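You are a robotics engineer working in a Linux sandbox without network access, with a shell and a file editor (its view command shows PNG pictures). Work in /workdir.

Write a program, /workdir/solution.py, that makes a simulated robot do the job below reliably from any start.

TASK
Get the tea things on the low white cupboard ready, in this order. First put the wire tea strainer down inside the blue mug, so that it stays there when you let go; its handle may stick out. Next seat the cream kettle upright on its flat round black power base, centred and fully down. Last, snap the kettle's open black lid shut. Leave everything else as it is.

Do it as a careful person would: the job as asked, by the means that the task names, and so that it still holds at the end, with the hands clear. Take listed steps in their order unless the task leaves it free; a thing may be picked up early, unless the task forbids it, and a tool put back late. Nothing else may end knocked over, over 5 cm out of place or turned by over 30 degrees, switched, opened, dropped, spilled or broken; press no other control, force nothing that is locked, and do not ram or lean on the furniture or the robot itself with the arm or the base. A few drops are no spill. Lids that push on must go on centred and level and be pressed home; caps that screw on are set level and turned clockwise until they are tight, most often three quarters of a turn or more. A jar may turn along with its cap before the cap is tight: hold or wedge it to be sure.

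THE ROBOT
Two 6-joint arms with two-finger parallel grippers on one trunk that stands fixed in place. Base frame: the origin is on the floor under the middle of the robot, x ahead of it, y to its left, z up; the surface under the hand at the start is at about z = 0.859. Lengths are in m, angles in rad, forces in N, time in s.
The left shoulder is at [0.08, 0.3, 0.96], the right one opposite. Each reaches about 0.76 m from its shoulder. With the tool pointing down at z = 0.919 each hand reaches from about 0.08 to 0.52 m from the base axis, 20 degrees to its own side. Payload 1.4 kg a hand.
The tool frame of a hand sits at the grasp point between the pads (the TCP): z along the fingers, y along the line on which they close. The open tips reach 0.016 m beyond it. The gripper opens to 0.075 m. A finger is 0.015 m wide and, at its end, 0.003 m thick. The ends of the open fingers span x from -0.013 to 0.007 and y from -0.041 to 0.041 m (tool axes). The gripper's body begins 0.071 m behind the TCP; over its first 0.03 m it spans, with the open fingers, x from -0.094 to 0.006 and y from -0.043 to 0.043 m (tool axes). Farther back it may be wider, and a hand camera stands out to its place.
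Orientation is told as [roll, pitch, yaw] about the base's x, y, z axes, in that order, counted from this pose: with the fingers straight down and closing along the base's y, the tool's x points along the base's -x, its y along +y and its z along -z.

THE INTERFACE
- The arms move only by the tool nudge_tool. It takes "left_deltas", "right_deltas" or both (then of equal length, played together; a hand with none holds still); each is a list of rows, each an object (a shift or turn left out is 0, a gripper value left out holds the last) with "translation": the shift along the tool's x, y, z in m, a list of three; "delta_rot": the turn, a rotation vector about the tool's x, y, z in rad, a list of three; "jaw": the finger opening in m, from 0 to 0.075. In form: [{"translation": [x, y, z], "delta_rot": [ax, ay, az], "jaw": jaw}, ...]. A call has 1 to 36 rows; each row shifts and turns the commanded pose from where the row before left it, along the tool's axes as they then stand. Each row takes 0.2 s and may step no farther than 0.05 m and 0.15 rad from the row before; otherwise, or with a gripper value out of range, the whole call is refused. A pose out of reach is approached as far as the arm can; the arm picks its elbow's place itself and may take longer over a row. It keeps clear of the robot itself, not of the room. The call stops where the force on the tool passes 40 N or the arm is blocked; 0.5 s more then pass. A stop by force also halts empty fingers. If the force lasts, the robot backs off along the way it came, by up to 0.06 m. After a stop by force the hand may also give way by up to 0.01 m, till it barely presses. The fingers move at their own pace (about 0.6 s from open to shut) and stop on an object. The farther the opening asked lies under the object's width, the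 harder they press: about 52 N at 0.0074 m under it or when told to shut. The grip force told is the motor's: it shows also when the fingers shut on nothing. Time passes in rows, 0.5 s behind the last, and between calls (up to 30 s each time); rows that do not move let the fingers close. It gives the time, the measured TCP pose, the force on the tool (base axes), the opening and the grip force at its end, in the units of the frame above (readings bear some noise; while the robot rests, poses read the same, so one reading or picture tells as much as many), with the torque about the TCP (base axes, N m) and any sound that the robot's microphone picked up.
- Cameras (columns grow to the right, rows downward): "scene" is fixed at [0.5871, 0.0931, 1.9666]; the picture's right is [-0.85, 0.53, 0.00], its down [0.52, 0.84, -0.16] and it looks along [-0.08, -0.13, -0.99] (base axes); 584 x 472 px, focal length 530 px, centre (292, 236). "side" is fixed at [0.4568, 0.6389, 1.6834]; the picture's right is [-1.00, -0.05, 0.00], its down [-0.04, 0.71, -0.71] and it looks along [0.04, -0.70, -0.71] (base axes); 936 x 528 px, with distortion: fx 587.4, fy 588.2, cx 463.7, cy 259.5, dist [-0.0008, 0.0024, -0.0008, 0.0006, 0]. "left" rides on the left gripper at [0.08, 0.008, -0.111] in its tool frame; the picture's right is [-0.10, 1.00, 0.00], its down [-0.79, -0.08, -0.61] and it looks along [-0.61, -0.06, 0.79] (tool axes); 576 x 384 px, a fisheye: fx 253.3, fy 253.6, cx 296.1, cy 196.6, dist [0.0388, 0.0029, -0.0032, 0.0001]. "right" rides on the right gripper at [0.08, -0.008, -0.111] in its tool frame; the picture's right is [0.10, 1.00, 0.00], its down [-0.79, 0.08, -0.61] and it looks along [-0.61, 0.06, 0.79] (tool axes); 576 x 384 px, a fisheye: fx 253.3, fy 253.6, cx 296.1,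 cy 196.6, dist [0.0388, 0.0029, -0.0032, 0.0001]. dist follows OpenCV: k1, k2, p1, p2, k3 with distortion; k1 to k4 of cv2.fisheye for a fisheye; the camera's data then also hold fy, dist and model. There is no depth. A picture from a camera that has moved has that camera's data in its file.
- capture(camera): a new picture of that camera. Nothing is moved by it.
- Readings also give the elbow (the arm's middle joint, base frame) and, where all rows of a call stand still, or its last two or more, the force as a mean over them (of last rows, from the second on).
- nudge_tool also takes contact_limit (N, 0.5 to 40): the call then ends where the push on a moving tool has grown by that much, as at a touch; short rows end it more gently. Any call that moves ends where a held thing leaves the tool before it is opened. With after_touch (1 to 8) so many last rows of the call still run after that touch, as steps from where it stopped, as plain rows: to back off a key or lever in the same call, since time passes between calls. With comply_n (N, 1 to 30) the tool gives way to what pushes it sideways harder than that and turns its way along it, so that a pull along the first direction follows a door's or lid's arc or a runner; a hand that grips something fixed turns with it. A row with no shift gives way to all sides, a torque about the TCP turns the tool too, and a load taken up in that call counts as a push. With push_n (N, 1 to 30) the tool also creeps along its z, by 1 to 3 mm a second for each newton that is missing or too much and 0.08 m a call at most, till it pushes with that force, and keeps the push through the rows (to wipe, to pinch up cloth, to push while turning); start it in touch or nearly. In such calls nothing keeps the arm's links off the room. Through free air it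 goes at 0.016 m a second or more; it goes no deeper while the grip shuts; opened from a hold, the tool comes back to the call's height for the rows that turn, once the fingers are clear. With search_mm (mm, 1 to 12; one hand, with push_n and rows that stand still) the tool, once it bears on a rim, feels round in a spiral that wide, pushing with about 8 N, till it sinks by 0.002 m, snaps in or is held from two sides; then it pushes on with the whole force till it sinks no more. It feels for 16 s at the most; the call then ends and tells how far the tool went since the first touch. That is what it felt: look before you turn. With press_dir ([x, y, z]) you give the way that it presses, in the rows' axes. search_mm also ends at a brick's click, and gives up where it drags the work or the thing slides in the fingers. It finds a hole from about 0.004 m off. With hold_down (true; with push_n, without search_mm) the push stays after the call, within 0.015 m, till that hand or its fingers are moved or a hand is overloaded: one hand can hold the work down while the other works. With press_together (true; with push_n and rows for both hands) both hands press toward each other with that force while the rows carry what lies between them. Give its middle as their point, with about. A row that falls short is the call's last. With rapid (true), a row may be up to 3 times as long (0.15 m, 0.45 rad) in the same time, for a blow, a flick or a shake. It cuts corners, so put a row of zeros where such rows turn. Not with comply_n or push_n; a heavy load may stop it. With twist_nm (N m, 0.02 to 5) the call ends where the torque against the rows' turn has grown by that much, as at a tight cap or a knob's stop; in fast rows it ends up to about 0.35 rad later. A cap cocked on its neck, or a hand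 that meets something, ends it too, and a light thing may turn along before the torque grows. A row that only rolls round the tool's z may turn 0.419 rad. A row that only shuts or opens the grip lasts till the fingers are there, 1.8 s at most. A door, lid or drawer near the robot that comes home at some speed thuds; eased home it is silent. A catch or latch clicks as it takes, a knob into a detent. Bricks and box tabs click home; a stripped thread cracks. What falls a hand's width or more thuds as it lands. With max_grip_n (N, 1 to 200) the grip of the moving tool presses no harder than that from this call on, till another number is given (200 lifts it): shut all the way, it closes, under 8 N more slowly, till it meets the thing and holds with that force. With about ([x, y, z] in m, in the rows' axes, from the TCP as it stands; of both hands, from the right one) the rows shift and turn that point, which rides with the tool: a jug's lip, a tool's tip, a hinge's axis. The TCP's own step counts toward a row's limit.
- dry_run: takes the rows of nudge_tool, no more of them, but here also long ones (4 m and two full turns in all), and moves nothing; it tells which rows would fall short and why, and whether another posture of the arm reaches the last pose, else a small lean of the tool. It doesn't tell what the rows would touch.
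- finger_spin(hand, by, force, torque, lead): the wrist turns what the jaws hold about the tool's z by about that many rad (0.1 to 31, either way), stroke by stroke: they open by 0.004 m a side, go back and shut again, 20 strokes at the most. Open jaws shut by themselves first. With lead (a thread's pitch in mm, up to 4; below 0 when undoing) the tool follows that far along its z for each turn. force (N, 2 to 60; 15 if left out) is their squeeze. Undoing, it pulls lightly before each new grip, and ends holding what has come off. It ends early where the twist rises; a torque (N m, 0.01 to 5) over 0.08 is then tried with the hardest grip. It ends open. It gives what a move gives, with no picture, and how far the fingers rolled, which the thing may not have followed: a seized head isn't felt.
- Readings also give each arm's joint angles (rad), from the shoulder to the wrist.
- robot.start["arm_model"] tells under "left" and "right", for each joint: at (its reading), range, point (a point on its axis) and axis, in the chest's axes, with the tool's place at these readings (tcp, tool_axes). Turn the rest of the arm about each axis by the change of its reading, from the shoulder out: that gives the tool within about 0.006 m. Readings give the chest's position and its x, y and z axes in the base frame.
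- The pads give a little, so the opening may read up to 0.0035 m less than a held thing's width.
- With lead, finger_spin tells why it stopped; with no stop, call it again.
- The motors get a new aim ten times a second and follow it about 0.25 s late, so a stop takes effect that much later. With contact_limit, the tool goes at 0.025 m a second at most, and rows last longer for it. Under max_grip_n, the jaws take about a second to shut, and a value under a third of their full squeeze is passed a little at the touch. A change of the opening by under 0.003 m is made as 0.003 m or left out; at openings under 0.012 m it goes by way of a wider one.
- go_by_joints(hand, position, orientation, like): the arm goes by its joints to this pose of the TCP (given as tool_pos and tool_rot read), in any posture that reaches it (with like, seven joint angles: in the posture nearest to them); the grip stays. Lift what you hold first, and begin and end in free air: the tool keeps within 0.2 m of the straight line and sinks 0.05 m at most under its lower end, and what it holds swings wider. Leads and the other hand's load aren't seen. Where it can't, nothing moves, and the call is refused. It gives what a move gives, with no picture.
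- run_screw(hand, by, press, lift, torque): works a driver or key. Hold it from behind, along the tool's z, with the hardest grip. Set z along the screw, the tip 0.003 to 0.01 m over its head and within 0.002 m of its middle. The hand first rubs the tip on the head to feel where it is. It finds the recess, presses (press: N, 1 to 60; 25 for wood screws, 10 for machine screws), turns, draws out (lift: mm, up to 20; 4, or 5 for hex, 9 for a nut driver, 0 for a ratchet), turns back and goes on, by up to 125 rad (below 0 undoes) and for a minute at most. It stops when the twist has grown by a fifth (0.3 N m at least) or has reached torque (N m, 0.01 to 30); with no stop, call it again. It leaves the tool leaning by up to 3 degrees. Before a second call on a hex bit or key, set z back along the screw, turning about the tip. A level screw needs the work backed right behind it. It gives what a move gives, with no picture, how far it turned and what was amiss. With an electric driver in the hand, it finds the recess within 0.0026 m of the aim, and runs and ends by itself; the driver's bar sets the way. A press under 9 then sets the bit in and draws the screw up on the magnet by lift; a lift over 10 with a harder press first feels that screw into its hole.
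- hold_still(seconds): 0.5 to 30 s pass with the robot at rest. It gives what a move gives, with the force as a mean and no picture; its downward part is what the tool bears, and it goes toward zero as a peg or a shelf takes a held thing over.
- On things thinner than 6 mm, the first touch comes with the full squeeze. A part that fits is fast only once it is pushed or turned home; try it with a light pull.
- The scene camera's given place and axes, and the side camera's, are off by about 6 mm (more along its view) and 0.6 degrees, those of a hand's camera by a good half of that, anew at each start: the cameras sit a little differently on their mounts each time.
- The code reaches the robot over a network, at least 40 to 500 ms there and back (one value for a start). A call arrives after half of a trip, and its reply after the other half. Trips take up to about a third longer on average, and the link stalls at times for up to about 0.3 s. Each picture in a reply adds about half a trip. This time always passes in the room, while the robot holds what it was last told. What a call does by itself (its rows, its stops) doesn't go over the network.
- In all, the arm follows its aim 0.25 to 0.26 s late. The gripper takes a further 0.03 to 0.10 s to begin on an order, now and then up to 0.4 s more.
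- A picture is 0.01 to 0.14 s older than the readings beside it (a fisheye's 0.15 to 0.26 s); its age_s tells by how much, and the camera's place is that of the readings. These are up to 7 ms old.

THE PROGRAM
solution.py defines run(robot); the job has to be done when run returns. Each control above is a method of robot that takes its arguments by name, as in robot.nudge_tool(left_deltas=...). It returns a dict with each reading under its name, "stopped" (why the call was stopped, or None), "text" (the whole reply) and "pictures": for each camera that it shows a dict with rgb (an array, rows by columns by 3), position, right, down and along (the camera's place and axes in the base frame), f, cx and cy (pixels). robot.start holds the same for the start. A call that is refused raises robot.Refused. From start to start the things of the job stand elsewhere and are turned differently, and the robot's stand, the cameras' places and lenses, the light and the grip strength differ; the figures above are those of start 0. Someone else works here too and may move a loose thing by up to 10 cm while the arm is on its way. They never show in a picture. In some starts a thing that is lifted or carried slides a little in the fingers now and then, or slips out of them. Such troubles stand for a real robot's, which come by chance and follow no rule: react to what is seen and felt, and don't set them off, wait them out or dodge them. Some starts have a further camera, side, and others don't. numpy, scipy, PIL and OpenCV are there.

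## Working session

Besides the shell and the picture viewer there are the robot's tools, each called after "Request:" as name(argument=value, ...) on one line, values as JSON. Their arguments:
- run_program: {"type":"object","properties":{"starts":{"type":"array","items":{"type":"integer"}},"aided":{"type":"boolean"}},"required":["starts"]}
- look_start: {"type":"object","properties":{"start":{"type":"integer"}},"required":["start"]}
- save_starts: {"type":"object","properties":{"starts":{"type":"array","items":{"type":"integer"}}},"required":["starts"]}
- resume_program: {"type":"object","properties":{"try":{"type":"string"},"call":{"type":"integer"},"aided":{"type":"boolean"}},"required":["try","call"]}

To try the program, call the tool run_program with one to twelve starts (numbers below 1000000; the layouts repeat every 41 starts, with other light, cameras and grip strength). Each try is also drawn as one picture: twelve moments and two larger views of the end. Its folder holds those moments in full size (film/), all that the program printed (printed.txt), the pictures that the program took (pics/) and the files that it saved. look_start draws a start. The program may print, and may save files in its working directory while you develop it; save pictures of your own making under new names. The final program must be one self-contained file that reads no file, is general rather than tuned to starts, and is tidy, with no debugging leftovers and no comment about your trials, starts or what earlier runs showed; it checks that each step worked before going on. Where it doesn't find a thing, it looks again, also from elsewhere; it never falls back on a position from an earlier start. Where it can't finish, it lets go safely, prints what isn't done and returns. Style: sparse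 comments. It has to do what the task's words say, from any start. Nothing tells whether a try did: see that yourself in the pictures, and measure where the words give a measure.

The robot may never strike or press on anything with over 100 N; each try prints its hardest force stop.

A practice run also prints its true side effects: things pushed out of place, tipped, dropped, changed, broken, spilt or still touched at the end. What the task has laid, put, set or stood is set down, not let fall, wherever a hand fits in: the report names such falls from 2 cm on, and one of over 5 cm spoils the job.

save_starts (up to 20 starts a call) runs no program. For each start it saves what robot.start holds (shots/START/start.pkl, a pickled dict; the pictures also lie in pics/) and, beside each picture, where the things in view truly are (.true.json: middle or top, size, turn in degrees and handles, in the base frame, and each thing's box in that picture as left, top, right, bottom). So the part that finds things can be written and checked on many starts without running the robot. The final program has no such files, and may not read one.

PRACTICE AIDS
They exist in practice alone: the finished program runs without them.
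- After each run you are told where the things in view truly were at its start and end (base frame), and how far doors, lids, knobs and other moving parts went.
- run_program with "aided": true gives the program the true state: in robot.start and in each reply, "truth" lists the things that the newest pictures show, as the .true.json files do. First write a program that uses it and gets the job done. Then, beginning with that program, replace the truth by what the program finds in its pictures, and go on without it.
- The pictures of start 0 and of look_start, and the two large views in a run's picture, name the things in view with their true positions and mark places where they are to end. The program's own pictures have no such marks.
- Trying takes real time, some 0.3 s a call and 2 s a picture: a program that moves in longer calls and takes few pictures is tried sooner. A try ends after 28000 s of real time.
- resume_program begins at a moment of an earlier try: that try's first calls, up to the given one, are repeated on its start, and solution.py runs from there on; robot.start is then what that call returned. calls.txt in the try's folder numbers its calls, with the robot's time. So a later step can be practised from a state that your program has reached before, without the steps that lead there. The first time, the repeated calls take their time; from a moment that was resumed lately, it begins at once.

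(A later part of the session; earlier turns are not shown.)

```bash
cd /workdir; cat src/c_shapes.py src/d_picture.py
```

```text
# ---------------------------------------------------------------- outlines
# An outline is a table of edge points: place, tangent, outward direction and kind.
# A thing's frame stands on the surface with x toward its handle; the strainer's lies in its ring, x away from the handle.

DARK, BLUE, CREAM, WIRE, STEP = range(5)
X_AXIS, Y_AXIS = np.eye(3)[:2]
HINGE = np.array([0.062, 0.0, 0.199])
LID_OPEN, LID_AJAR = 1.43, 0.05
SEAT, MUG_FLOOR, MUG_HEIGHT = 0.0165, 0.007, 0.095
CUPBOARD_FRONT, CUPBOARD_BACK = -0.1936, 0.27


def edges(points, along, outward, kind, keep=True):
    n = len(points)
    table = np.hstack([points, np.broadcast_to(along, (n, 3)), np.broadcast_to(outward, (n, 3)), np.full((n, 1), kind)])
    return table[np.broadcast_to(keep, n)]


def moved_edges(T, table):
    axes = T[:3, :3].T
    return np.hstack([place(T, table[:, :3]), table[:, 3:6] @ axes, table[:, 6:9] @ axes, table[:, 9:]])


def circle(radius, z, n=40):
    a = (np.arange(n) + 0.5) * 2 * np.pi / n
    return heading(a) * radius + UP * z, heading(a + np.pi / 2), heading(a)


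def line(a, b, outward, kind, n):
    a, d = np.asarray(a, float), np.subtract(b, a)
    return edges(a + d * ((np.arange(n) + 0.5) / n)[:, None], unit(d), outward, kind)


def facing(eye, points, normals):
    return (unit(eye - points) * normals).sum(1)


def flanks(eye, heights, radii, kind, n):
    z = np.linspace(heights[0] + 0.01, heights[-1] - 0.012, n)
    r = np.interp(z, heights, radii)
    slope = (np.interp(z + 1e-3, heights, radii) - r)[:, None] / 1e-3
    c = (r + slope[:, 0] * (eye[2] - z)) / max(np.hypot(eye[0], eye[1]), 1e-6)
    outs = [heading(np.arctan2(eye[1], eye[0]) + s * np.arccos(np.clip(c, -1, 1))) for s in (1, -1)]
    return [edges(o * r[:, None] + UP * z[:, None], o * slope + UP, o - UP * slope, kind, np.abs(c) < 0.9) for o in outs]


def tube(eye, path, radius, kind):
    middle = np.insert(np.array(path, float), 1, 0, axis=1)
    along = unit(np.gradient(middle, axis=0))
    across = np.cross(along, unit(eye - middle))
    keep = np.linalg.norm(across, axis=1) > 0.4
    return [edges(middle + s * radius * unit(across), along, s * unit(across), kind, keep) for s in (1, -1)]


def lid_pose(angle):
    return pose(HINGE, turn(Y_AXIS * angle)) @ pose([-0.06, 0, 0], np.eye(3))


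def lid_outline(eye, angle):
    """The lid as a lens, without its tip and hinge."""
    T, half = lid_pose(angle), np.array([0.0592, 0.0592, 0.0085])
    view = unit(spot(np.linalg.inv(T), eye) / half)
    u = unit(np.cross(view, [0.3, 0.2, 1]))
    _, along, out = circle(1, 0, 36)
    basis = np.stack([u, np.cross(view, u), view])
    along, out = along @ basis, out @ basis
    keep = (np.abs(out[:, 1]) > 0.4) | (np.abs(out[:, 2]) > 0.5)
    return moved_edges(T, edges(out * half + [0, 0, 0.001], unit(along * half), unit(out / half), DARK, keep))


def kettle_outline(eye, lid, on_base):
    p, t, o = circle(0.078, 0.0, 56)
    front = facing(eye, p, o)
    parts = [edges(p, t, -UP, DARK, (front > 0.15) & (not on_base)),
             edges(circle(0.0787, 0.0137, 56)[0], t, 0.3 * UP - o, DARK, front > (-0.07 if on_base else 0.15))]
    parts += flanks(eye, [0.015, 0.04, 0.08, 0.19], [0.0787, 0.077, 0.0726, 0.0594], CREAM, 12)
    if lid > 0.5 and eye[2] > 0.3:
        p, t, o = circle(0.0556, 0.19)
        parts.append(edges(p, t, o, DARK, (o[:, 0] > -0.72) & (o[:, 0] < 0.75)))
    path = [(0.078, 0.177), (0.088, 0.178), (0.098, 0.178), (0.107, 0.174), (0.115, 0.167), (0.12, 0.157)]
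    path += [(0.1216 + 0.0051 * k, 0.146 - 0.076 * k) for k in np.linspace(0, 1, 9)]
    path += [(0.1255, 0.061), (0.1205, 0.052), (0.112, 0.0445), (0.102, 0.041), (0.092, 0.039)]
    parts += tube(eye, path, 0.0109, DARK)
    parts.append(lid_outline(eye, lid))
    if eye[2] > 0.3:
        near, far, half, z = 0.099, 0.123, 0.0125, 0.026
        paddle = [line((near, s * half, z), (far, s * half, z), s * Y_AXIS, DARK, 3) for s in (1, -1)]
        paddle.append(line((far, -half, z), (far, half, z), X_AXIS, DARK, 3))
        parts.append(moved_edges(pose([0, 0, 0], turn(-1.047 * UP)), np.vstack(paddle)))
    return parts


def mug_handle_outline(eye):
    table = np.vstack(tube(eye, [(0.047, 0.078), (0.055, 0.078), (0.063, 0.073), (0.069, 0.064), (0.071, 0.054),
                                 (0.069, 0.044), (0.062, 0.035), (0.052, 0.029)], 0.0065, BLUE))
    sight = table[:, None, :3] + unit(eye - table[:, None, :3]) * np.linspace(-0.12, 0.12, 41)[:, None]
    return table[from_can(sight, 0.039, 0, MUG_HEIGHT).min(1) > 0.001]


def mug_outline(eye):
    p, t, o = circle(0.036, 0.0, 28)
    front = facing(eye, p, o) > 0.15
    parts = [edges(p, t, -UP, BLUE, front), edges(circle(0.0382, 0.0922, 28)[0], t, UP, BLUE, front)]
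    parts += flanks(eye, [0, 0.095], [0.0362, 0.0384], BLUE, 7)
    parts.append(mug_handle_outline(eye))
    if unit(eye)[2] > 0.8:
        parts.append(edges(circle(0.0372, 0.094, 28)[0], t, -o, DARK))
        p = circle(0.031, 0.009, 28)[0]
        at_rim = p + (eye - p) * (MUG_HEIGHT - 0.009) / (eye[2] - 0.009)
        parts.append(edges(p, t, o, DARK, np.hypot(at_rim[:, 0], at_rim[:, 1]) < 0.032))
    return parts


def base_outline(eye):
    n = 128 if np.linalg.norm(eye) < 0.4 else 64
    p, t, o = circle(0.0894, 0.0, n)
    front = facing(eye, p, o)
    return [edges(p, t, o, DARK, front > 0), edges(circle(0.0899, 0.0186, n)[0], t, o, DARK, front <= 0)]


def strainer_outline(eye):
    near = np.linalg.norm(eye) < 0.28
    parts = [edges(*circle(0.0366, 0, 44), STEP) if near else edges(*circle(0.0338, 0, 44), WIRE)]
    for s in (1, -1):
        parts.append(line((-0.038, s * 0.0095, -0.001), (-0.055, s * 0.006, -0.001), Y_AXIS, WIRE, 6 if near else 3))
        parts.append(line((-0.055, s * 0.006, -0.001), (-0.133, s * 0.0078, -0.0015), Y_AXIS, WIRE, 13))
    p, t, o = circle(0.0075, -0.0015, 12)
    parts.append(edges(p - 0.1325 * X_AXIS, t, o, WIRE, o[:, 0] < 0))
    return parts


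def blender_outline(eye):
    p, t, o = circle(0.0515, 0.148, 28)
    parts = [edges(p, t, -UP, DARK, facing(eye, p, o) > 0.15)]
    p, t, o = circle(0.0362, 0, 20)
    dial = moved_edges(pose([-0.08, 0, 0.0806], turn(-1.51 * Y_AXIS)), edges(p, t, o, DARK))
    parts.append(dial[unit(eye - dial[:, :3])[:, 0] < -0.4])
    parts.append(edges(*circle(0.0735, 0.356), DARK, eye[2] > 0.8))
    if eye[2] > 0.8:
        parts += [line((-0.085, -0.034, 0.081), (-0.085, 0.034, 0.081), -X_AXIS, DARK, 8)]
    parts.append(line((CUPBOARD_FRONT, -0.1, -0.003), (CUPBOARD_FRONT, 0.68, -0.003), X_AXIS, WIRE, 36))
    return parts


def gripper_hulls(jaw):
    hulls = [[(x, y, z) for x in (-0.095, 0.003) for y in (-0.047, 0.047) for z in (-0.068, -0.1)]]
    finger = [(0.005, 0, 0.016), (0.005, 0.003, 0.016), (-0.008, 0, 0.016), (0.005, 0.008, -0.011),
              (0.005, 0.024, -0.05), (0.005, 0.024, -0.068), (0.005, 0, -0.068), (-0.05, 0, -0.046), (-0.05, 0.02, -0.068)]
    hulls += [[(x, s * (jaw / 2 + y), z) for x, y, z in finger] for s in (1, -1)]
    return [np.array(h) for h in hulls]


def outline(name, eye, lid, on_base=False):
    """The edges of a thing as seen from eye, a point in the thing's own frame."""
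    if name == "kettle":
        return np.vstack(kettle_outline(eye, lid, on_base))
    return np.vstack({"mug": mug_outline, "base": base_outline, "blender": blender_outline, "strainer": strainer_outline}[name](eye))
# ---------------------------------------------------------------- pictures


class Picture:
    TURNS = 16

    def __init__(self, data):
        self.data = data
        self.fisheye = data.get("model") == "fisheye"
        axes = np.stack([data["right"], data["down"], data["along"]], 1)
        self.pose = pose(data["position"], Rotation.from_matrix(axes).as_matrix())
        rgb = data["rgb"].astype(np.float32)
        self.height, self.width = rgb.shape[:2]
        grey, soft = cv2.GaussianBlur(rgb.mean(2), (0, 0), 0.7), cv2.GaussianBlur(rgb, (0, 0), 0.9)
        self.grey = grey + 12
        self.light = np.log(self.grey)
        self.blue = (soft[..., 2] - soft[..., 0]) / (soft.mean(2) + 12)
        self.free = np.zeros(grey.shape, np.uint8)
        self.free[4:-4, 4:-4] = 1
        if self.fisheye:
            rows, columns = np.indices(grey.shape)
            self.free[np.hypot(columns - data["cx"], rows - data["cy"]) > 1.1 * data["f"]] = 0
        lit = (grey > np.percentile(grey, 45)) & (self.free > 0)
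        grain = [1.48 * np.median(np.abs(a[:, 2:] - a[:, :-2])[lit[:, 1:-1]]) for a in (self.light, self.blue)]
        self.scales = (max(0.2, 8 * grain[0]), max(0.12, 8 * grain[1]), max(0.035, 4 * grain[1]), max(0.05, 5 * grain[0]),
                       max(0.07, 5 * grain[0]))
        self.bright = np.percentile(self.light[self.free > 0], 85)
        self.maps = {}

    def pixels(self, points):
        d = self.data
        x, y, z = np.moveaxis(points, -1, 0)
        if self.fisheye:
            r = np.hypot(x, y) + 1e-9
            a = np.minimum(np.arctan2(r, z), 1.6)
            k = d["dist"]
            m = a * (1 + a**2 * (k[0] + a**2 * (k[1] + a**2 * (k[2] + a**2 * k[3])))) / r
        else:
            m = 1 / np.maximum(z, 1e-3)
        return np.stack([d["cx"] - 0.5 + d["f"] * x * m, d["cy"] - 0.5 + d.get("fy", d["f"]) * y * m], -1)

    def cell(self, uv):
        return (np.clip(np.rint(uv[..., 1]), 0, self.height - 1).astype(int),
                np.clip(np.rint(uv[..., 0]), 0, self.width - 1).astype(int))

    def cover(self, points, margin):
        """Leave out of account what lies behind the hull of these points."""
        mask = np.zeros_like(self.free)
        points = np.vstack([(points + p) / 2 for p in points])
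        cv2.fillConvexPoly(mask, cv2.convexHull(self.pixels(points).astype(np.int32)), 1)
        self.free &= 1 - cv2.dilate(mask, np.ones((2 * margin + 1,) * 2, np.uint8))

    def cover_balls(self, centres, radii):
        for centre, radius in zip(centres, radii):
            if centre[2] > 2 * radius:
                size = self.data["f"] * radius / (np.linalg.norm(centre) if self.fisheye else centre[2])
                cv2.circle(self.free, tuple(int(v) for v in self.pixels(centre)), int(size + 2), 0, -1)

    def dark_share(self, points):
        cells = self.cell(self.pixels(points))
        return np.mean(self.light[cells] < self.bright - 0.55)

    def project(self, T, table):
        """Pixels of an outline and its outward normals there."""
        points, axes = place(T, table[:, :3]), np.swapaxes(T[..., :3, :3], -1, -2)
        uv = self.pixels(points)
        normal = unit(self.pixels(points + 1e-3 * table[:, 3:6] @ axes) - uv)[..., ::-1] * [-1, 1]
        out = self.pixels(points + 1e-3 * table[:, 6:9] @ axes) - uv
        return uv, normal * np.where((normal * out).sum(-1) < 0, -1, 1)[..., None]

    def strength(self, kind, sample):
        """Edge strength, 1 for a clear edge; sample(layer, k) reads a layer k pixels outward."""
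        if kind == WIRE:
            a, b = sample(self.light, 1.8), sample(self.light, -1.8)
            value = np.abs(a + b - 2 * sample(self.light, 0)) - np.abs(a - b)
        elif kind in (DARK, STEP):
            value = 2 * (sample(self.grey, 1) - sample(self.grey, -1)) / (sample(self.grey, 2.5) + sample(self.grey, -2.5))
            value = value if kind == DARK else np.abs(value)
        else:
            value = (sample(self.blue, 1) - sample(self.blue, -1)) * (-1 if kind == BLUE else 1)
        return value / self.scales[kind]

    def edge_map(self, kind, spread):
        """For each direction, the strongest edge within about spread pixels."""
        if (kind, spread) not in self.maps:
            if spread:
                disc = cv2.getStructuringElement(cv2.MORPH_ELLIPSE, (2 * spread + 1,) * 2)
                stack = [cv2.GaussianBlur(cv2.dilate(m, disc), (0, 0), 0.6 * spread) for m in self.edge_map(kind, 0)]
            else:
                stack = []
                for dx, dy, _ in heading(np.arange(self.TURNS) * 2 * np.pi / self.TURNS):
                    def sample(layer, k, along=0.0):
                        M = np.float32([[1, 0, along * dy - k * dx], [0, 1, -along * dx - k * dy]])
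                        return cv2.warpAffine(layer, M, (self.width, self.height), borderMode=cv2.BORDER_REPLICATE)
                    value = self.strength(kind, sample)
                    value = np.minimum(sample(value, 0, 1.5), sample(value, 0, -1.5))
                    stack.append((np.clip(1.25 * value - 0.25, 0, 1) * 255 * self.free).astype(np.uint8))
            self.maps[kind, spread] = np.array(stack)
        return self.maps[kind, spread]

    def support(self, T, table, spread, unseen=0.25):
        """Mean edge strength along the outline for each of many poses in the camera's frame."""
        totals = []
        for batch in np.array_split(T, max(1, len(T) * len(table) // 200000)):
            uv, normal = self.project(batch, table)
            way = np.rint(np.arctan2(normal[..., 1], normal[..., 0]) * self.TURNS / (2 * np.pi)).astype(int) % self.TURNS
            rows, columns = self.cell(uv)
            value = np.zeros(way.shape)
            for kind in np.unique(table[:, 9]).astype(int):
                m = table[:, 9] == kind
                value[:, m] = self.edge_map(kind, spread)[way[:, m], rows[:, m], columns[:, m]] / 255
            totals.append(np.where(self.free[rows, columns], value, unseen).mean(1))
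        return np.concatenate(totals)

    def nearest_edges(self, uv, normal, kinds, reach):
        """Offset along each normal to the best edge within about reach pixels, and its clearness."""
        steps = np.arange(-reach - 1, reach + 1.01, 0.5)
        value = np.zeros((len(uv), len(steps)))
        for kind in np.unique(kinds).astype(int):
            m = kinds == kind

            def sample(layer, k):
                at = uv[m, None] + normal[m, None] * (steps + k)[:, None]
                return cv2.remap(layer, at.astype(np.float32), None, cv2.INTER_LINEAR, borderMode=cv2.BORDER_REPLICATE)
            value[m] = self.strength(kind, sample)
        peak = (value[:, 1:-1] >= value[:, 2:]) & (value[:, 1:-1] > value[:, :-2])
        merit = peak * np.sqrt(np.maximum(value[:, 1:-1], 0)) * np.exp(-0.5 * (steps[1:-1] / reach) ** 2)
        i, n = merit.argmax(1) + 1, np.arange(len(uv))
        left, top, right = value[n, i - 1], value[n, i], value[n, i + 1]
        offset = steps[i] + 0.25 * np.clip((right - left) / np.maximum(2 * top - left - right, 1e-6), -1, 1)
        return offset, np.clip(1.5 * top - 0.45, 0, 1) * (merit.max(1) > 0)
```

```bash
cd /workdir; cat src/e_sight.py
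```

```text
# ---------------------------------------------------------------- where everything is

THINGS = ("kettle", "mug", "base", "strainer", "blender")
BLOCKS = ("scene", "left joints", "right joints", "left mount", "right mount", "wobble") + THINGS
BLOCK = {name: slice(6 * i, 6 * i + 6) for i, name in enumerate(BLOCKS)}
DOUBT = {"scene": [0.005, 0.005, 0.009, 0.008, 0.008, 0.008],
         "joints": [0.012, 0.03, 0.04, 0.045, 0.03, 0.05],
         "mount": [0.003, 0.003, 0.005, 0.005, 0.005, 0.005],
         "wobble": [0.0012, 0.0012, 0.0012, 0.004, 0.004, 0.004],
         "kettle": [0.008, 0.008, 0.0004, 0.002, 0.002, 0.08],
         "mug": [0.008, 0.008, 0.0004, 0.002, 0.002, 0.2],
         "base": [0.008, 0.008, 0.003, 0.025, 0.025, 0.001],
         "strainer": [0.008, 0.008, 0.002, 0.04, 0.02, 0.08],
         "blender": [0.012, 0.012, 0.0004, 0.002, 0.002, 0.004]}
LYING = pose([0, 0, 0.033], turn(-0.235 * Y_AXIS))
OVERTURNED = pose([0, 0, 0.003], turn(np.pi * X_AXIS))
SEARCH_X, SEARCH_Y = (0.28, 0.86), (-0.56, 0.46)


def small_pose(v):
    return pose(v[..., :3], turn(v[..., 3:]))


def pose_change(A, B):
    D = np.linalg.inv(A) @ B
    return np.concatenate([D[..., :3, 3], turn_of(D[..., :3, :3])], -1)


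def yaw_of(T):
    return np.arctan2(T[1, 0], T[0, 0])


def tilt_of(T):
    return np.arccos(np.clip(T[2, 2], -1, 1))


def strainer_in_mug(M, yaw, tilt, side):
    """Poses of the strainer, bowl down, just over the mug's floor; the handle leans along yaw."""
    c, s, side = np.cos(tilt)[..., None], np.sin(tilt)[..., None], np.asarray(side)[..., None]
    x, z = -UP * c - heading(yaw) * s, (UP * s - heading(yaw) * c) * side
    position = M[:3, 3] + UP * (MUG_FLOOR + 0.002 + 0.046 * c) - 0.002 * side * heading(yaw)
    return pose(position, np.stack([x, np.cross(z, x), z], -1))


def kettle_at_rest(flat, base):
    """How a kettle rests at these places: on the cupboard, on the base, or leaning off its rim."""
    away = (flat - base)[..., :3, 3] * [1, 1, 0]
    d = np.linalg.norm(away, axis=-1, keepdims=True)
    lean = np.arcsin(0.023 / np.maximum(d - 0.0115, 0.05)) * (d > 0.085) * (d < 0.166)
    height = np.where(d > 0.085, 0.078 * np.sin(lean), np.where(d < 0.007, SEAT, 0.021))
    return pose(flat[..., :3, 3] + UP * height, turn(np.cross(UP, unit(away)) * lean) @ flat[..., :3, :3])


class Sight:
    """One Kalman filter over the cameras' mounts, the joints' offsets and the poses of the things."""

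    def __init__(self):
        self.rng = np.random.default_rng(0)
        self.value = {name: np.zeros(6) if "joints" in name else np.eye(4) for name in BLOCKS if name not in THINGS}
        self.cov = np.diag(np.concatenate([DOUBT[name.split()[-1]] for name in BLOCKS]) ** 2)
        self.holder = {}
        self.joints, self.jaw = {}, {}
        self.lid = LID_OPEN

    def read(self, reply):
        for hand in SIDE:
            self.joints[hand] = inverse(hand, read_pose(reply, hand))[0]
            self.jaw[hand] = reply[hand + "_gripper_width"]

    def posture(self, hand):
        return self.joints[hand] + self.value[hand + " joints"]

    def tool(self, hand):
        return forward(hand, self.posture(hand))[0]

    def where(self, name):
        return self.tool(self.holder[name]) @ self.value[name] if name in self.holder else self.value[name]

    def loosen(self, name, doubt, pivot=(0, 0, 0)):
        link = np.eye(6)
        link[:3, 3:] = np.cross(pivot, np.eye(3)).T
        self.cov[BLOCK[name], BLOCK[name]] += link @ np.diag(np.square(doubt)) @ link.T

    def put(self, name, T, doubt=None, holder=None):
        self.value[name] = T
        self.holder.pop(name, None)
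        if holder:
            self.holder[name] = holder
        self.cov[BLOCK[name]], self.cov[:, BLOCK[name]] = 0, 0
        self.loosen(name, DOUBT[name] if doubt is None else doubt)

    def hand_over(self, name, holder, doubt):
        """From now on the thing rides with that hand, or with none."""
        T = self.where(name)
        self.put(name, np.linalg.inv(self.tool(holder)) @ T if holder else T, doubt, holder)

    def forget(self, name):
        self.value.pop(name, None)
        self.holder.pop(name, None)

    def state(self):
        return dict(self.value), self.cov.copy()

    def restore(self, state):
        self.value, self.cov = dict(state[0]), state[1].copy()

    def frames(self, camera, picture, x):
        """Poses of the camera, the tools and the things for changes x of the state."""
        def block(name):
            return self.value[name] @ small_pose(x[..., BLOCK[name]])

        poses = {h: forward(h, self.posture(h) + x[..., BLOCK[h + " joints"]])[0] for h in SIDE}
        if camera in SIDE:
            poses[camera] = poses[camera] @ block("wobble")
            poses["camera"] = poses[camera] @ picture.pose @ block(camera + " mount")
        else:
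            poses["camera"] = picture.pose @ block("scene")
        for name in THINGS:
            if name in self.value:
                poses[name] = poses[self.holder[name]] @ block(name) if name in self.holder else block(name)
        return poses

    def now(self, camera, picture):
        return self.frames(camera, picture, np.zeros(len(self.cov)))

    def prepare(self, camera, picture):
        """Ties a hand's picture to its tool and masks the robot."""
        if camera in SIDE:
            picture.pose = np.linalg.inv(forward(camera, self.joints[camera])[0]) @ picture.pose
        poses = self.now(camera, picture)
        seen_from = np.linalg.inv(poses["camera"])
        for hand in SIDE:
            if hand == camera:
                for hull in gripper_hulls(self.jaw[hand]):
                    picture.cover(place(seen_from @ poses[hand], hull), 4)
            else:
                centres, radii = robot_balls(hand, self.posture(hand), self.jaw[hand])
                picture.cover_balls(place(seen_from, centres), radii + 0.002)

    def in_view(self, picture, poses, name):
        """The part of a thing's outline that nothing hides, and what share of it that is."""
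        T, eye = poses[name], poses["camera"][:3, 3]
        on_base = "base" in poses and np.linalg.norm((T - poses["base"])[:2, 3]) < 0.012
        table = outline(name, spot(np.linalg.inv(T), eye), self.lid, on_base)
        points = place(T, table[:, :3])
        keep = picture.free[picture.cell(picture.pixels(place(np.linalg.inv(poses["camera"]), points)))] > 0
        far = np.linalg.norm(eye - points, axis=1, keepdims=True)
        rays = points[:, None] + ((eye - points) / far)[:, None] * np.minimum(np.arange(0.012, 0.42, 0.011), far)[..., None]
        for part in ("kettle", "kettle handle", "kettle lid", "mug", "blender") + ("strainer",) * ("strainer" in self.holder):
            owner = part.split()[0]
            if owner not in poses or (part == "kettle lid" and self.lid < 1) or (owner == name != "kettle"):
                continue
            gap = from_part(part, (rays - poses[owner][:3, 3]) @ poses[owner][:3, :3]).min(1)
            keep &= gap > (-0.007 if owner == name else 0.001)
        return table[keep], keep.mean()

    def agreement(self, picture, poses, name):
        """Share of the visible outline that lies on edges, and the share that is visible."""
        table, share = self.in_view(picture, poses, name)
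        if len(table) < 8:
            return 0.0, 0.0
        uv, normal = picture.project(np.linalg.inv(poses["camera"]) @ poses[name], table)
        offset, clear = picture.nearest_edges(uv, normal, table[:, 9], 2)
        return float(np.mean(clear * (np.abs(offset) < (1.8 if picture.fisheye else 1.2)))), share

    def rough_fit(self, camera, picture, names):
        """The change of state that brings the outlines near to the edges, by sampling."""
        poses = self.now(camera, picture)
        tables = {name: self.in_view(picture, poses, name)[0] for name in names}
        tables = {name: table[::1 + len(table) // 70] for name, table in tables.items() if len(table) >= 8}
        values, vectors = np.linalg.eigh(self.cov)
        root = vectors * np.sqrt(np.maximum(values, 0))
        best = np.zeros((1, len(root)))
        for width, spread, count in ((1.2, 6, 1500), (0.5, 4, 900), (0.25, 2, 700), (0.12, 1, 500)) if tables else ():
            draws = best[self.rng.integers(len(best), size=count)] + width * self.rng.normal(size=(count, len(root))) @ root.T
            draws = np.vstack([best, draws, np.zeros(len(root))])
            poses = self.frames(camera, picture, draws)
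            seen_from = np.linalg.inv(poses["camera"])
            merit = sum(len(t) * picture.support(seen_from @ poses[name], t, spread) for name, t in tables.items())
            best = draws[np.argsort(-merit)[:8]]
        return best[0]

    def fit(self, camera, picture, names, x):
        """Iterated Kalman update from the change x; gives the new change and covariance."""
        n = len(x)
        prior = np.linalg.inv(self.cov + 1e-12 * np.eye(n))
        information = prior
        for reach in (5, 4, 3, 3, 2, 2) if picture.fisheye else (3, 3, 2, 2, 1.5):
            probes = self.frames(camera, picture, x + 1e-5 * np.vstack([np.zeros(n), np.eye(n)]))
            poses = {name: T[0] for name, T in probes.items()}
            information, pull = prior.copy(), -prior @ x
            for name in names:
                table = self.in_view(picture, poses, name)[0]
                if len(table) < 8:
                    continue
                seen = np.linalg.inv(probes["camera"]) @ probes[name]
                link = pose_change(seen[0], seen[1:]).T / 1e-5
                uv, normal = picture.project(seen[0], table)
                offset, clear = picture.nearest_edges(uv, normal, table[:, 9], reach)
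                weight = clear / (1 + (2.5 * offset / reach) ** 2)
                nudged = picture.pixels(place(seen[0] @ small_pose(1e-5 * np.eye(6)), table[:, :3]))
                J = ((nudged - uv) * normal).sum(-1).T / 1e-5
                H = J.T @ (J * weight[:, None])
                # The shapes are known to about half a millimetre, however many points agree.
                trust = np.linalg.inv(np.eye(6) + H @ np.diag(np.square([4e-4] * 3 + [3e-3] * 3)))
                information += link.T @ trust @ H @ link
                pull += link.T @ trust @ J.T @ (weight * offset)
            x = x + np.linalg.solve(information, pull)
        cov = np.linalg.inv(information)
        return x, (cov + cov.T) / 2

    def update(self, camera, picture, names):
        """Takes in a picture; tells for each thing how well it agrees and how much of it is in view."""
        names = [name for name in names if name in self.value]
        fits = []
        for start in (np.zeros(len(self.cov)), self.rough_fit(camera, picture, names)):
            x, cov = self.fit(camera, picture, names, start)
            poses = self.frames(camera, picture, x)
            verdict = {name: self.agreement(picture, poses, name) for name in names}
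            surprise = x @ np.linalg.solve(self.cov + 1e-12 * np.eye(len(x)), x)
            fits.append((sum(good * share for good, share in verdict.values()) - 0.002 * surprise, x, cov, verdict))
        _, x, self.cov, verdict = max(fits, key=lambda f: f[0])
        self.apply(x)
        return verdict

    def apply(self, x):
        for name in self.value:
            change = x[BLOCK[name]]
            self.value[name] = self.value[name] + change if "joints" in name else self.value[name] @ small_pose(change)
        self.put("wobble", np.eye(4))

    def ground_base(self):
        """Takes in that the base lies flat on the cupboard or, if it clearly leans, touches it with its edge."""
        T = self.value["base"] @ small_pose(1e-5 * np.eye(7, 6))
        if tilt_of(T[-1]) < 0.025:
            errors = np.stack([T[:, 2, 3] - TABLE, 0.15 * T[:, 0, 2], 0.15 * T[:, 1, 2]])
        else:
            errors = (T[:, 2, 3] - TABLE - 0.089 * np.hypot(T[:, 0, 2], T[:, 1, 2]))[None]
        H = np.zeros((len(errors), len(self.cov)))
        H[:, BLOCK["base"]] = (errors[:, :6] - errors[:, 6:]) / 1e-5
        gain = self.cov @ H.T @ np.linalg.inv(H @ self.cov @ H.T + 3e-4**2 * np.eye(len(H)))
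        self.apply(-gain @ errors[:, 6])
        self.cov -= gain @ H @ self.cov

    def merit(self, picture, poses, name, T):
        table, share = self.in_view(picture, {**poses, name: T}, name)
        if len(table) < 8:
            return 0.25
        seen = np.linalg.inv(poses["camera"]) @ T
        good = (self.agreement(picture, {**poses, name: T}, name)[0] + picture.support(seen[None], table, 2)[0]) / 2
        if name == "base" or (name == "blender" and not picture.fisheye):
            good *= 0.4 + 0.6 * picture.dark_share(place(seen, circle(0.05, SEAT if name == "base" else 0.356)[0]))
        return good * share + 0.25 * (1 - share)

    def polish(self, picture, poses, name, lie, flat, spin):
        """Shifts and turns a thing on the cupboard until its outline lies best."""
        seen_from = np.linalg.inv(poses["camera"])
        for width, spread in ((1.0, 2), (0.4, 1), (0.15, 1)):
            table = self.in_view(picture, {**poses, name: lie(flat)}, name)[0]
            if len(table) < 8:
                break
            d = self.rng.normal(size=(200, 3)) * width * [0.005, 0.005, spin]
            draws = pose(flat[:3, 3] + d * [1, 1, 0], turn(d[:, 2:] * UP) @ flat[:3, :3])
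            flat = draws[picture.support(seen_from @ lie(draws), table, spread).argmax()]
        return lie(flat)

    def find_mug_handle(self, picture, poses, T):
        eye, seen_from = poses["camera"][:3, 3], np.linalg.inv(poses["camera"])
        draws = T @ pose(np.zeros(3), turn(np.arange(-np.pi, np.pi, 0.07)[:, None] * UP))
        merits = []
        for draw in draws:
            table = mug_handle_outline(spot(np.linalg.inv(draw), eye))
            merits.append(len(table) and len(table) * (picture.support((seen_from @ draw)[None], table, 1, 0.35)[0] - 0.35))
        return draws[np.argmax(merits)]

    def search(self, camera, picture, name, lie):
        """Merit and pose of the best place for a thing; lie turns places on the cupboard into its poses."""
        poses = self.now(camera, picture)
        seen_from, eye = np.linalg.inv(poses["camera"]), poses["camera"][:3, 3]
        turns = [0.0] if name in ("base", "blender") else np.arange(-np.pi, np.pi, np.pi / (6 if name == "mug" else 18))
        step, cell = 0.008, 0.2 if len(turns) > 1 else 0.064
        found = []
        for x0 in np.arange(*SEARCH_X, cell):
            for y0 in np.arange(*SEARCH_Y, cell):
                grid = np.mgrid[x0:min(x0 + cell, SEARCH_X[1]):step, y0:min(y0 + cell, SEARCH_Y[1]):step, 0:1].reshape(3, -1).T
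                for yaw in turns:
                    flats = shifted(standing(0, 0, yaw), grid)
                    table = outline(name, spot(np.linalg.inv(lie(standing(*grid.mean(0)[:2], yaw))), eye), self.lid)
                    if name == "blender":
                        table = table[table[:, 9] == DARK]
                    merit = picture.support(seen_from @ lie(flats), table[::1 + len(table) // 45], 3)
                    found.append((merit.max(), flats[merit.argmax()]))
        found.sort(key=lambda f: -f[0])
        best, tried = (0.0, None), []
        for _, flat in found:
            if any(np.abs(pose_change(flat, other) / ([0.03] * 3 + [0.5] * 3)).max() < 1 for other in tried):
                continue
            tried.append(flat)
            T = self.polish(picture, poses, name, lie, flat, 0.09 * (len(turns) > 1))
            best = max(best, (self.merit(picture, poses, name, T), T), key=lambda b: b[0])
            if len(tried) >= 10:
                break
        if name == "mug" and best[1] is not None:
            T = self.find_mug_handle(picture, poses, best[1])
            best = self.merit(picture, poses, name, T), T
        return best

    def search_kettle(self, camera, picture):
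        """As search, for a kettle that may stand on its base and whose lid may have dropped."""
        found = []
        for self.lid in (LID_OPEN, LID_AJAR):
            found.append((*self.search(camera, picture, "kettle", lambda T: kettle_at_rest(T, self.value["base"])), self.lid))
        merit, T, self.lid = max(found, key=lambda f: f[0])
        return merit, T

    def search_strainer(self, camera, picture):
        """As search, for a strainer that may have turned over or may stand in the mug."""
        found = [self.search(camera, picture, "strainer", lambda T: T @ lie) for lie in (LYING, OVERTURNED)]
        poses = self.now(camera, picture)
        ways = combinations(np.arange(-np.pi, np.pi, 0.08), np.arange(0.0, 0.5, 0.04), [1, -1])
        draws = strainer_in_mug(self.value["mug"], *ways)
        handle = np.vstack(strainer_outline(UP)[1:])
        merits = picture.support(np.linalg.inv(poses["camera"]) @ draws, handle[handle[:, 0] < -0.06], 1)
        found += [(self.merit(picture, poses, "strainer", T), T) for T in draws[np.argsort(-merits)[:10]]]
        return max(found, key=lambda f: f[0])
```

```bash
cd /workdir; cat src/f_body.py src/g_look.py
```

```text
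# ---------------------------------------------------------------- moving

STIFFNESS = np.array([80.0, 80.0, 80.0, 10.0, 10.0, 10.0])
SLACK = np.array([0.0025, 0.007, 0.006, 0.005, 0.005, 0.005])
SLACK_PER_NEWTON = np.array([0.0001, 0.0011, 0.0005, 0.0007, 0.0, 0.0])
OPEN = 0.075
HOME = {hand: pose([0.3, 0.42 * side, 1.12], tool_axes(0.3 * side, 0.9)) for hand, side in SIDE.items()}


class Trouble(Exception):
    pass


class Lost(Trouble):
    """Something isn't as expected, and a new look may put that right."""


def other(hand):
    return "left" if hand == "right" else "right"


def sag(hand, q, point):
    """How far each joint gives for a newton that hangs at a point of the tool."""
    heights = spot(forward(hand, q[..., None, :] + 1e-4 * np.eye(7, 6))[0], point)[..., 2]
    return (heights[..., :6] - heights[..., 6:]) / 1e-4 / STIFFNESS


class Arms:
    """Moves the arms to true poses, allowing for the offsets, the sag and the friction of the joints."""

    def __init__(self, robot):
        self.robot, self.sight, self.room = robot, Sight(), Room()
        self.rng = np.random.default_rng(1)
        self.aim = {hand: read_pose(robot.start, hand) for hand in SIDE}
        self.way = {hand: np.zeros(6) for hand in SIDE}
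        self.load = dict.fromkeys(SIDE)
        self.take(robot.start)

    def take(self, reply):
        self.reply = reply
        self.sight.read(reply)

    def tool(self, hand):
        return self.sight.tool(hand)

    def lag(self, hand):
        return inverse(hand, self.aim[hand])[0] - self.sight.joints[hand]

    def command(self, hand, q):
        """Sets the joints' aim outright. Unlike rows, this allows the wide lag of a loaded arm."""
        T = forward(hand, np.clip(q, Q_LOW + 0.005, Q_HIGH - 0.005))[0]
        angles = Rotation.from_matrix(T[:3, :3] @ FINGERS_DOWN).as_euler("xyz")
        self.take(self.robot.go_by_joints(hand=hand, position=T[:3, 3].tolist(), orientation=angles.tolist(),
                                          like=list(self.reply[hand + "_joint angles"])))
        self.aim[hand], self.way[hand] = T, np.zeros(6)
        return self.reply["stopped"]

    def follow(self, hand, postures, jaw=None, step=0.03, angle=0.1, **options):
        """Goes through the postures; tells why it stopped early, if it did."""
        sight = self.sight
        before = q = sight.joints[hand]
        way = self.way[hand]
        lag = np.clip(self.lag(hand) - SLACK * way, -0.03, 0.03)
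        aims = []
        for wanted in postures - sight.value[hand + " joints"]:
            way = np.where(np.abs(wanted - q) > 7e-4, np.sign(wanted - q), way)
            aims.append(np.clip(wanted + lag + SLACK * way, Q_LOW, Q_HIGH))
            q = wanted
        poses, path = forward(hand, np.array(aims))[0], [self.aim[hand]]
        for i, T in enumerate(poses):
            if i + 1 == len(poses) or len(between(path[-1], poses[i + 1], step, angle)) > 1:
                path += list(between(path[-1], T, step, angle))
        rows = rows_along(path[0], path[1:])
        if jaw is not None:
            rows[0]["jaw"] = jaw
        for i in range(0, len(rows), 36):
            self.take(self.robot.nudge_tool(**{hand + "_deltas": rows[i:i + 36]}, **options))
            stopped = self.reply["stopped"] or ("out of reach" in self.reply["text"] and "out of reach")
            if stopped:
                self.command(hand, sight.joints[hand])
                return stopped
        stuck = (np.abs(sight.joints[hand] - before) < 4e-4) & (np.abs(q - before) > 7e-4)
        self.aim[hand], self.way[hand] = path[-1], np.where(stuck, 0.4 * way, way)
        return None

    def slide(self, hand, *poses, step=0.015, angle=0.06, **options):
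        poses = [self.tool(hand), *poses]
        postures, margin = inverse(hand, np.concatenate([between(A, B, 0.01, 0.05) for A, B in zip(poses, poses[1:])]))
        if margin.min() < -0.1:
            raise Trouble(f"the {hand} hand can't go straight to {poses[-1][:3, 3].round(3)}")
        return self.follow(hand, postures, step=step, angle=angle, **options)

    def settle(self, hand, T, within=0.001, point=(0, 0, 0), tries=4):
        """Goes until a point that rides with the tool is where the pose T puts it; tells how far it is off."""
        for attempt in range(tries + 1):
            now = self.tool(hand)
            miss = np.linalg.norm(spot(now, point) - spot(T, point))
            there = miss < within and np.linalg.norm(pose_change(now, T)[3:]) < 0.01 + 4 * within
            if there or attempt == tries or self.slide(hand, T):
                return miss

    def grip(self, hand, jaw, **options):
        self.take(self.robot.nudge_tool(**{hand + "_deltas": [{"jaw": jaw}]}, **options))
        return self.sight.jaw[hand]

    def furnish(self, hand):
        """Brings the room up to date for moves of this hand."""
        sight, room = self.sight, self.room
        room.things = {name: sight.where(name) for name in THINGS if name in sight.value and sight.holder.get(name) != hand}
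        if "blender" in room.things:
            room.wall = room.things["blender"][0, 3] + CUPBOARD_BACK
        room.lid_open = sight.lid > 0.3
        T, (shoulder, elbow, knuckle, wrist, _) = forward(other(hand), sight.posture(other(hand)))
        room.extra = [(shoulder, elbow, 0.05), (elbow, knuckle, 0.05), (wrist, T[:3, 3], 0.1)]
        return room

    def ease(self, hand, poses, jaw, room_wanted=0.02, **contacts):
        """For many tool poses: 1 with room to spare round the arm and in its joints, 0 with none."""
        q, margin = inverse(hand, poses)
        offset = self.sight.value[hand + " joints"]
        margin = np.minimum(margin + 0.05, np.minimum(q - offset - Q_LOW, Q_HIGH - q + offset).min(-1))
        result = np.minimum(margin / 0.2, 1)
        reached = result > 0
        gap = self.room.clearance(hand, q[reached], jaw, **contacts)
        result[reached] = np.minimum(result[reached], gap / room_wanted)
        return result

    def travel(self, hand, T, jaw=None, want=0.03, step=0.04, angle=0.13):
        room, width = self.furnish(hand), max(self.sight.jaw[hand], jaw or 0)
        goal, margin = inverse(hand, T)
        for room_wanted in (want, 0.5 * want) if margin > -0.05 else ():
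            path = find_way(lambda q: room.clearance(hand, q, width, self.load[hand]),
                            self.sight.posture(hand), goal, self.rng, room_wanted)
            if path is not None:
                stopped = self.follow(hand, path, jaw, step, angle)
                if stopped:
                    raise Lost(f"the {hand} hand was stopped: {stopped}")
                return
        raise Trouble(f"no free way for the {hand} hand")

    def go_home(self, hand):
        if np.linalg.norm(pose_change(self.tool(hand), HOME[hand])[:3]) > 0.04:
            self.travel(hand, HOME[hand])
# ---------------------------------------------------------------- looking

AGREES = {"kettle": 0.55, "mug": 0.4, "base": 0.55, "strainer": 0.5, "blender": 0.45}
FOUND = {"kettle": 0.42, "mug": 0.38, "base": 0.42, "strainer": 0.55, "blender": 0.33}
LOOKOUTS = (("right", pose([0.34, -0.2, 1.14], tool_axes(0.0, 0.55))), ("left", pose([0.34, 0.2, 1.14], tool_axes(-0.2, 0.55))))


class Watcher(Arms):
    def __init__(self, robot):
        super().__init__(robot)
        self.verdict, self.last = {}, {}
        self.doubted, self.handled = set(THINGS), set()
        self.fitted = dict.fromkeys(SIDE, np.zeros(6))

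    def picture(self, camera):
        sight = self.sight
        if camera in SIDE:
            self.take(self.robot.hold_still(seconds=0.5))
            # The joints' offsets change with the posture.
            change = np.abs(sight.joints[camera] - self.fitted[camera]).max()
            sight.loosen(camera + " joints", min(change, 1.0) * np.array([0.004, 0.01, 0.012, 0.015, 0.012, 0.012]))
            self.fitted[camera] = sight.joints[camera]
        picture = Picture(self.robot.capture(camera=camera)["pictures"][camera])
        sight.prepare(camera, picture)
        self.last[camera] = picture
        return picture

    def take_in(self, camera, picture):
        """Fits what is known to a picture. What isn't where it was is marked as doubted."""
        sight = self.sight
        for name in THINGS:
            if name not in sight.holder:
                sight.loosen(name, [0.0005, 0.0005, 0, 0, 0, 0.003])
        before, names, widened = sight.state(), [name for name in THINGS if name not in self.doubted], set()
        while True:
            self.verdict = sight.update(camera, picture, names)
            odd = {name for name, (good, share) in self.verdict.items() if good < AGREES[name] * np.interp(share, [0.08, 0.3], [0, 1])}
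            if not odd:
                return
            self.doubted |= odd & widened
            names, widened = [name for name in names if name not in self.doubted], widened | odd
            sight.restore(before)
            for name in widened - self.doubted:
                sight.loosen(name, [0.008, 0.008, 0.008, 0.05, 0.2, 0.05] if name in sight.holder else DOUBT[name])

    def look(self, camera, *needed):
        self.take_in(camera, self.picture(camera))
        for name in needed:
            if name in self.doubted:
                raise Lost(f"the {name} isn't where it was")

    def seen(self, name):
        return name not in self.doubted and self.verdict.get(name, (0, 0))[1] > 0.2

    def vantage(self, hand, near, *names):
        """A free pose close to near from which the hand's camera sees these things well."""
        sight, picture = self.sight, self.last[hand]
        self.furnish(hand)
        poses, best = sight.now(hand, picture), (-9.0, near)
        for width in (1.0, 0.5, 0.25):
            d = self.rng.normal(size=(400, 6)) * self.rng.uniform(0.3, 1.3, (400, 1)) * width
            draws = pose(best[1][:3, 3] + 0.08 * d[:, :3], best[1][:3, :3] @ turn(0.45 * d[:, 3:]))
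            for T in draws[self.ease(hand, draws, sight.jaw[hand], 0.03, load=self.load[hand]) > 0.8][:60]:
                move = T @ np.linalg.inv(poses[hand])
                there = {name: move @ P if name == "camera" or sight.holder.get(name) == hand else P for name, P in poses.items()}
                merit = min(2 * min(sight.in_view(picture, there, name)[1], 0.85)
                            - np.linalg.norm((there["camera"] - there[name])[:3, 3]) for name in names)
                merit -= 0.25 * np.linalg.norm(inverse(hand, T)[0] - inverse(hand, near)[0])
                best = max(best, (merit, T), key=lambda b: b[0])
        return best[1]

    def seek(self, camera):
        """Searches a new picture for all that is doubted."""
        sight, picture = self.sight, self.picture(camera)
        self.take_in(camera, picture)
        for name in ("kettle", "blender", "base", "mug", "strainer"):
            if name not in self.doubted or name in sight.holder:
                continue
            doubt = np.array(DOUBT[name])
            if name in self.handled:
                merit, T = (sight.search_kettle if name == "kettle" else sight.search_strainer)(camera, picture)
                doubt = np.maximum(doubt, [0, 0, 0.003, 0.04, 0.04, 0])
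            else:
                merit, T = sight.search(camera, picture, name, lambda T: T @ LYING if name == "strainer" else T)
            if merit > FOUND[name]:
                sight.put(name, T, doubt)
                self.doubted.discard(name)
        self.take_in(camera, picture)

    def find(self, *needed):
        """Makes sure of these things: from above, then with the arms out of the way, then from nearer by."""
        for attempt in range(3 + len(LOOKOUTS)):
            if not self.doubted.intersection(needed):
                return
            camera = "scene"
            if attempt == 1:
                for hand in SIDE:
                    if self.load[hand] is None:
                        self.go_home(hand)
            elif 2 <= attempt < 2 + len(LOOKOUTS):
                camera, lookout = LOOKOUTS[attempt - 2]
                if self.load[camera] is not None:
                    continue
                self.travel(camera, lookout)
            self.seek(camera)
            if camera in SIDE:
                self.go_home(camera)
        if self.doubted.intersection(needed):
            raise Lost(f"can't find the {' or the '.join(self.doubted.intersection(needed))}")
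```

```bash
cd /workdir; cat src/h_strainer.py
```

```text
# ---------------------------------------------------------------- the strainer

PINCH_JAW = 0.04
STRAINER_BALLS = np.array([(0, 0, -0.004, 0.035), (0.04, 0, 0, 0.009), (-0.05, 0, 0, 0.009),
                           (-0.11, 0, 0, 0.009), (-0.133, 0, 0, 0.009)])


def balls_in_tool(held, balls):
    return np.hstack([place(held, balls[:, :3]), balls[:, 3:]])


def over(T, height):
    return shifted(backed(T, height / 2), UP * height / 2)


def pinch(S, along, dip, cant, roll):
    """Tool poses that pinch the handle's wires, and the strainer's pose in the tool once the pads have squared it."""
    along, dip, cant, roll = np.broadcast_arrays(along, dip, cant, roll)
    lean = turn(cant[..., None] * S[:3, 0])
    wires = S[:3, 3] - along[..., None] * S[:3, 0]
    T = pose(wires, lean @ tool_axes(yaw_of(S), dip, roll))
    tips = [(x, y, 0.016) for x in (0.005, -0.008) for y in (-PINCH_JAW / 2, PINCH_JAW / 2)]
    height = np.maximum(wires[..., 2] - 0.01 - 0.01 * np.abs(cant), TABLE - 0.002)
    T = backed(T, ((height - place(T, tips)[..., 2].min(-1)) / -T[..., 2, 2])[..., None])
    return T, np.linalg.inv(T) @ pose(S[:3, 3], lean @ S[:3, :3])


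class StrainerJob(Watcher):
    def plan_dip(self, hand, held):
        """Merit and pose of the best way into the mug for the strainer as it is held."""
        yaw, tilt = combinations(np.arange(-1.6, 1.61, 0.1), np.arange(0.05, 0.56, 0.1))
        side = -np.sign(held[2, 2])
        down = strainer_in_mug(self.sight.where("mug"), yaw, tilt, side) @ np.linalg.inv(held)
        merit = self.ease(hand, down, 0.035, touch=("mug",), skip=("strainer",))
        for T in (shifted(down, 0.11 * UP), shifted(backed(down, 0.07), 0.03 * UP)):
            merit[merit > 0] = np.minimum(merit[merit > 0], self.ease(hand, T[merit > 0], 0.035, skip=("strainer",)))
        merit += 0.1 - 0.3 * np.abs(tilt - 0.4) - 0.05 * np.abs(inverse(hand, down)[0][:, 4:]).sum(1)
        i = merit.argmax()
        return merit[i], (yaw[i], tilt[i], side)

    def rate_pinches(self, hand, tools):
        merit = self.ease(hand, tools, PINCH_JAW, 0.015, touch=("table",), skip=("strainer",))
        return np.minimum(merit, self.ease(hand, over(tools, 0.05), PINCH_JAW, 0.015, skip=("strainer",)))

    def pinches(self, S, hand, rolls):
        """The free pinches with their merits, best first."""
        ways = np.array(combinations([0.07, 0.082, 0.094], np.arange(1.0, 1.95, 0.15), [0, -0.2, 0.2, -0.38, 0.38], rolls)).T
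        self.furnish(hand)
        merit = self.rate_pinches(hand, pinch(S, *ways.T)[0])
        merit -= 4 * np.abs(ways[:, 0] - 0.08) + 0.2 * np.abs(ways[:, 1] - 1.5) + 0.8 * np.abs(ways[:, 2]) + 0.1 * (hand == "left")
        return [(merit[i], ways[i]) for i in np.argsort(-merit) if merit[i] > -0.2]

    def plan_pick(self, S):
        """Merit, hand and way of the best pinch that also goes into the mug, with the camera over the bowl."""
        best = (-1.0, None, None)
        for hand in ("right", "left"):
            for merit, way in self.pinches(S, hand, [np.pi]):
                if merit > best[0]:
                    best = max(best, (min(merit, self.plan_dip(hand, pinch(S, *way)[1])[0]), hand, way), key=lambda b: b[0])
        return best

    def plan_lay(self, hand, held):
        """Merit and tool pose for laying the held strainer down where it is easy to take up again."""
        room, blender = self.furnish(hand), self.sight.where("blender")[:3, 3]
        draws = self.rng.uniform([blender[0] - 0.17, blender[1], -np.pi], [blender[0], blender[1] + 0.55, np.pi], (1200, 3))
        lie = LYING if held[2, 2] < 0 else OVERTURNED
        S = pose(np.c_[draws[:, :2], np.full(len(draws), TABLE)], turn(draws[:, 2:] * UP)) @ lie
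        balls = place(S, STRAINER_BALLS[:, :3])
        clear = (room.distance(balls, ("table", "strainer")) - STRAINER_BALLS[:, 3]).min(1) > 0.02
        S = S[clear & (balls[..., 0].min(1) > blender[0] + CUPBOARD_FRONT + 0.03)]
        tools = shifted(S @ np.linalg.inv(held), 0.002 * UP)
        merit, best = self.rate_pinches(hand, tools), (-1.0, None)
        for i in np.argsort(-merit + 0.1 * np.abs(inverse(hand, tools)[0] - self.sight.posture(hand)).max(1))[:60]:
            if merit[i] > best[0] and best[0] < 0.8:
                best = max(best, (min(merit[i], self.plan_pick(S[i])[0]), tools[i]), key=lambda b: b[0])
        return best

    def pick_strainer(self, hand, way):
        sight = self.sight

        def tool_at(height):
            return over(pinch(sight.where("strainer"), *way)[0], height)

        self.travel(hand, tool_at(0.05), PINCH_JAW)
        self.look(hand, "strainer")
        self.settle(hand, tool_at(0.022), 0.002)
        self.look(hand, "strainer")
        self.settle(hand, tool_at(0.0), 0.0015, tries=3)
        self.handled.add("strainer")
        self.grip(hand, 0.0)
        held = pinch(sight.where("strainer"), *way)[1]
        sight.put("strainer", held, [0.003, 0.001, 0.002, 0.05, 0.05, 0.03], hand)
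        self.load[hand] = balls_in_tool(held, STRAINER_BALLS)
        self.slide(hand, over(self.tool(hand), 0.04))
        self.check_strainer(hand)

    def check_strainer(self, hand, *needed):
        sight = self.sight
        if sight.jaw[hand] < 0.006:
            self.doubted.add("strainer")
            raise Lost("the strainer isn't in the fingers")
        sight.loosen("strainer", [0.001, 0.0005, 0.0005, 0.01, 0.03, 0.01], np.linalg.inv(sight.value["strainer"])[:3, 3])
        self.look(hand, "strainer", *needed)
        self.load[hand] = balls_in_tool(sight.value["strainer"], STRAINER_BALLS)

    def lay_strainer(self, hand):
        T = self.plan_lay(hand, self.sight.value["strainer"])[1]
        if T is None:
            raise Trouble("there is no place to lay the strainer down")
        self.travel(hand, over(T, 0.04))
        self.settle(hand, T, 0.002, tries=2)
        self.let_go(hand, "strainer", PINCH_JAW)
        self.slide(hand, over(self.tool(hand), 0.06))
        self.doubted.add("strainer")

    def dip_strainer(self, hand):
        """Lowers the held strainer into the mug and lets go; False if it is held the wrong way for that."""
        sight = self.sight
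        self.furnish(hand)
        merit, way = self.plan_dip(hand, sight.value["strainer"])
        if merit < 0.1:
            return False

        def tool_at(height):
            return shifted(strainer_in_mug(sight.where("mug"), *way), UP * height) @ np.linalg.inv(sight.value["strainer"])

        self.travel(hand, self.vantage(hand, tool_at(0.125), "mug"))
        self.check_strainer(hand, "mug")
        self.travel(hand, tool_at(0.125))
        self.check_strainer(hand, "mug")
        ring = sight.value["strainer"][:3, 3]
        for height, within, tries in ((0.095, 0.001, 4), (0.06, 0.0015, 2), (0.03, 0.002, 1), (0.0, 0.002, 2)):
            miss = self.settle(hand, tool_at(height), within, ring, tries)
            if miss > 0.012:
                break
        if miss > 0.012 and height > 0:
            self.slide(hand, tool_at(0.125))
            self.doubted.add("mug")
            raise Lost("the strainer didn't go into the mug")
        self.let_go(hand, "strainer", 0.035)
        sight.loosen("strainer", [0.002, 0.002, 0.002, 0.1, 0.15, 0.1])
        self.slide(hand, shifted(backed(self.tool(hand), 0.07), 0.03 * UP))
        self.look(hand)
        return True

    def let_go(self, hand, name, jaw):
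        if name in self.sight.holder:
            self.sight.hand_over(name, None, [0.003, 0.003, 0.003, 0.02, 0.02, 0.02])
        self.load[hand] = None
        self.grip(hand, jaw)

    def strainer_is_in(self):
        x, y, z = spot(np.linalg.inv(self.sight.where("mug")), self.sight.where("strainer")[:3, 3])
        return self.seen("strainer") and "mug" not in self.doubted and np.hypot(x, y) < 0.02 and z < 0.075

    def put_strainer_in_mug(self):
        sight = self.sight
        for _ in range(10):
            hand = sight.holder.get("strainer")
            try:
                if hand and sight.jaw[hand] < 0.006:
                    self.let_go(hand, "strainer", PINCH_JAW)
                    self.slide(hand, over(self.tool(hand), 0.03))
                    self.doubted.add("strainer")
                elif hand:
                    self.find("mug")
                    if "strainer" in self.doubted or not self.dip_strainer(hand):
                        self.lay_strainer(hand)
                else:
                    self.find(*THINGS)
                    if self.strainer_is_in():
                        return
                    S = sight.where("strainer")
                    merit, hand, way = self.plan_pick(S)
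                    if merit < 0.15:
                        options = [(merit, hand, way) for hand in SIDE for merit, way in self.pinches(S, hand, [0, np.pi])[:1]]
                        if not options:
                            raise Trouble("the strainer is out of reach")
                        _, hand, way = max(options, key=lambda option: option[0])
                    self.go_home(other(hand))
                    self.pick_strainer(hand, way)
            except Lost as reason:
                print(f"Trying again: {reason}.")
        raise Trouble("the strainer isn't in the mug")
```

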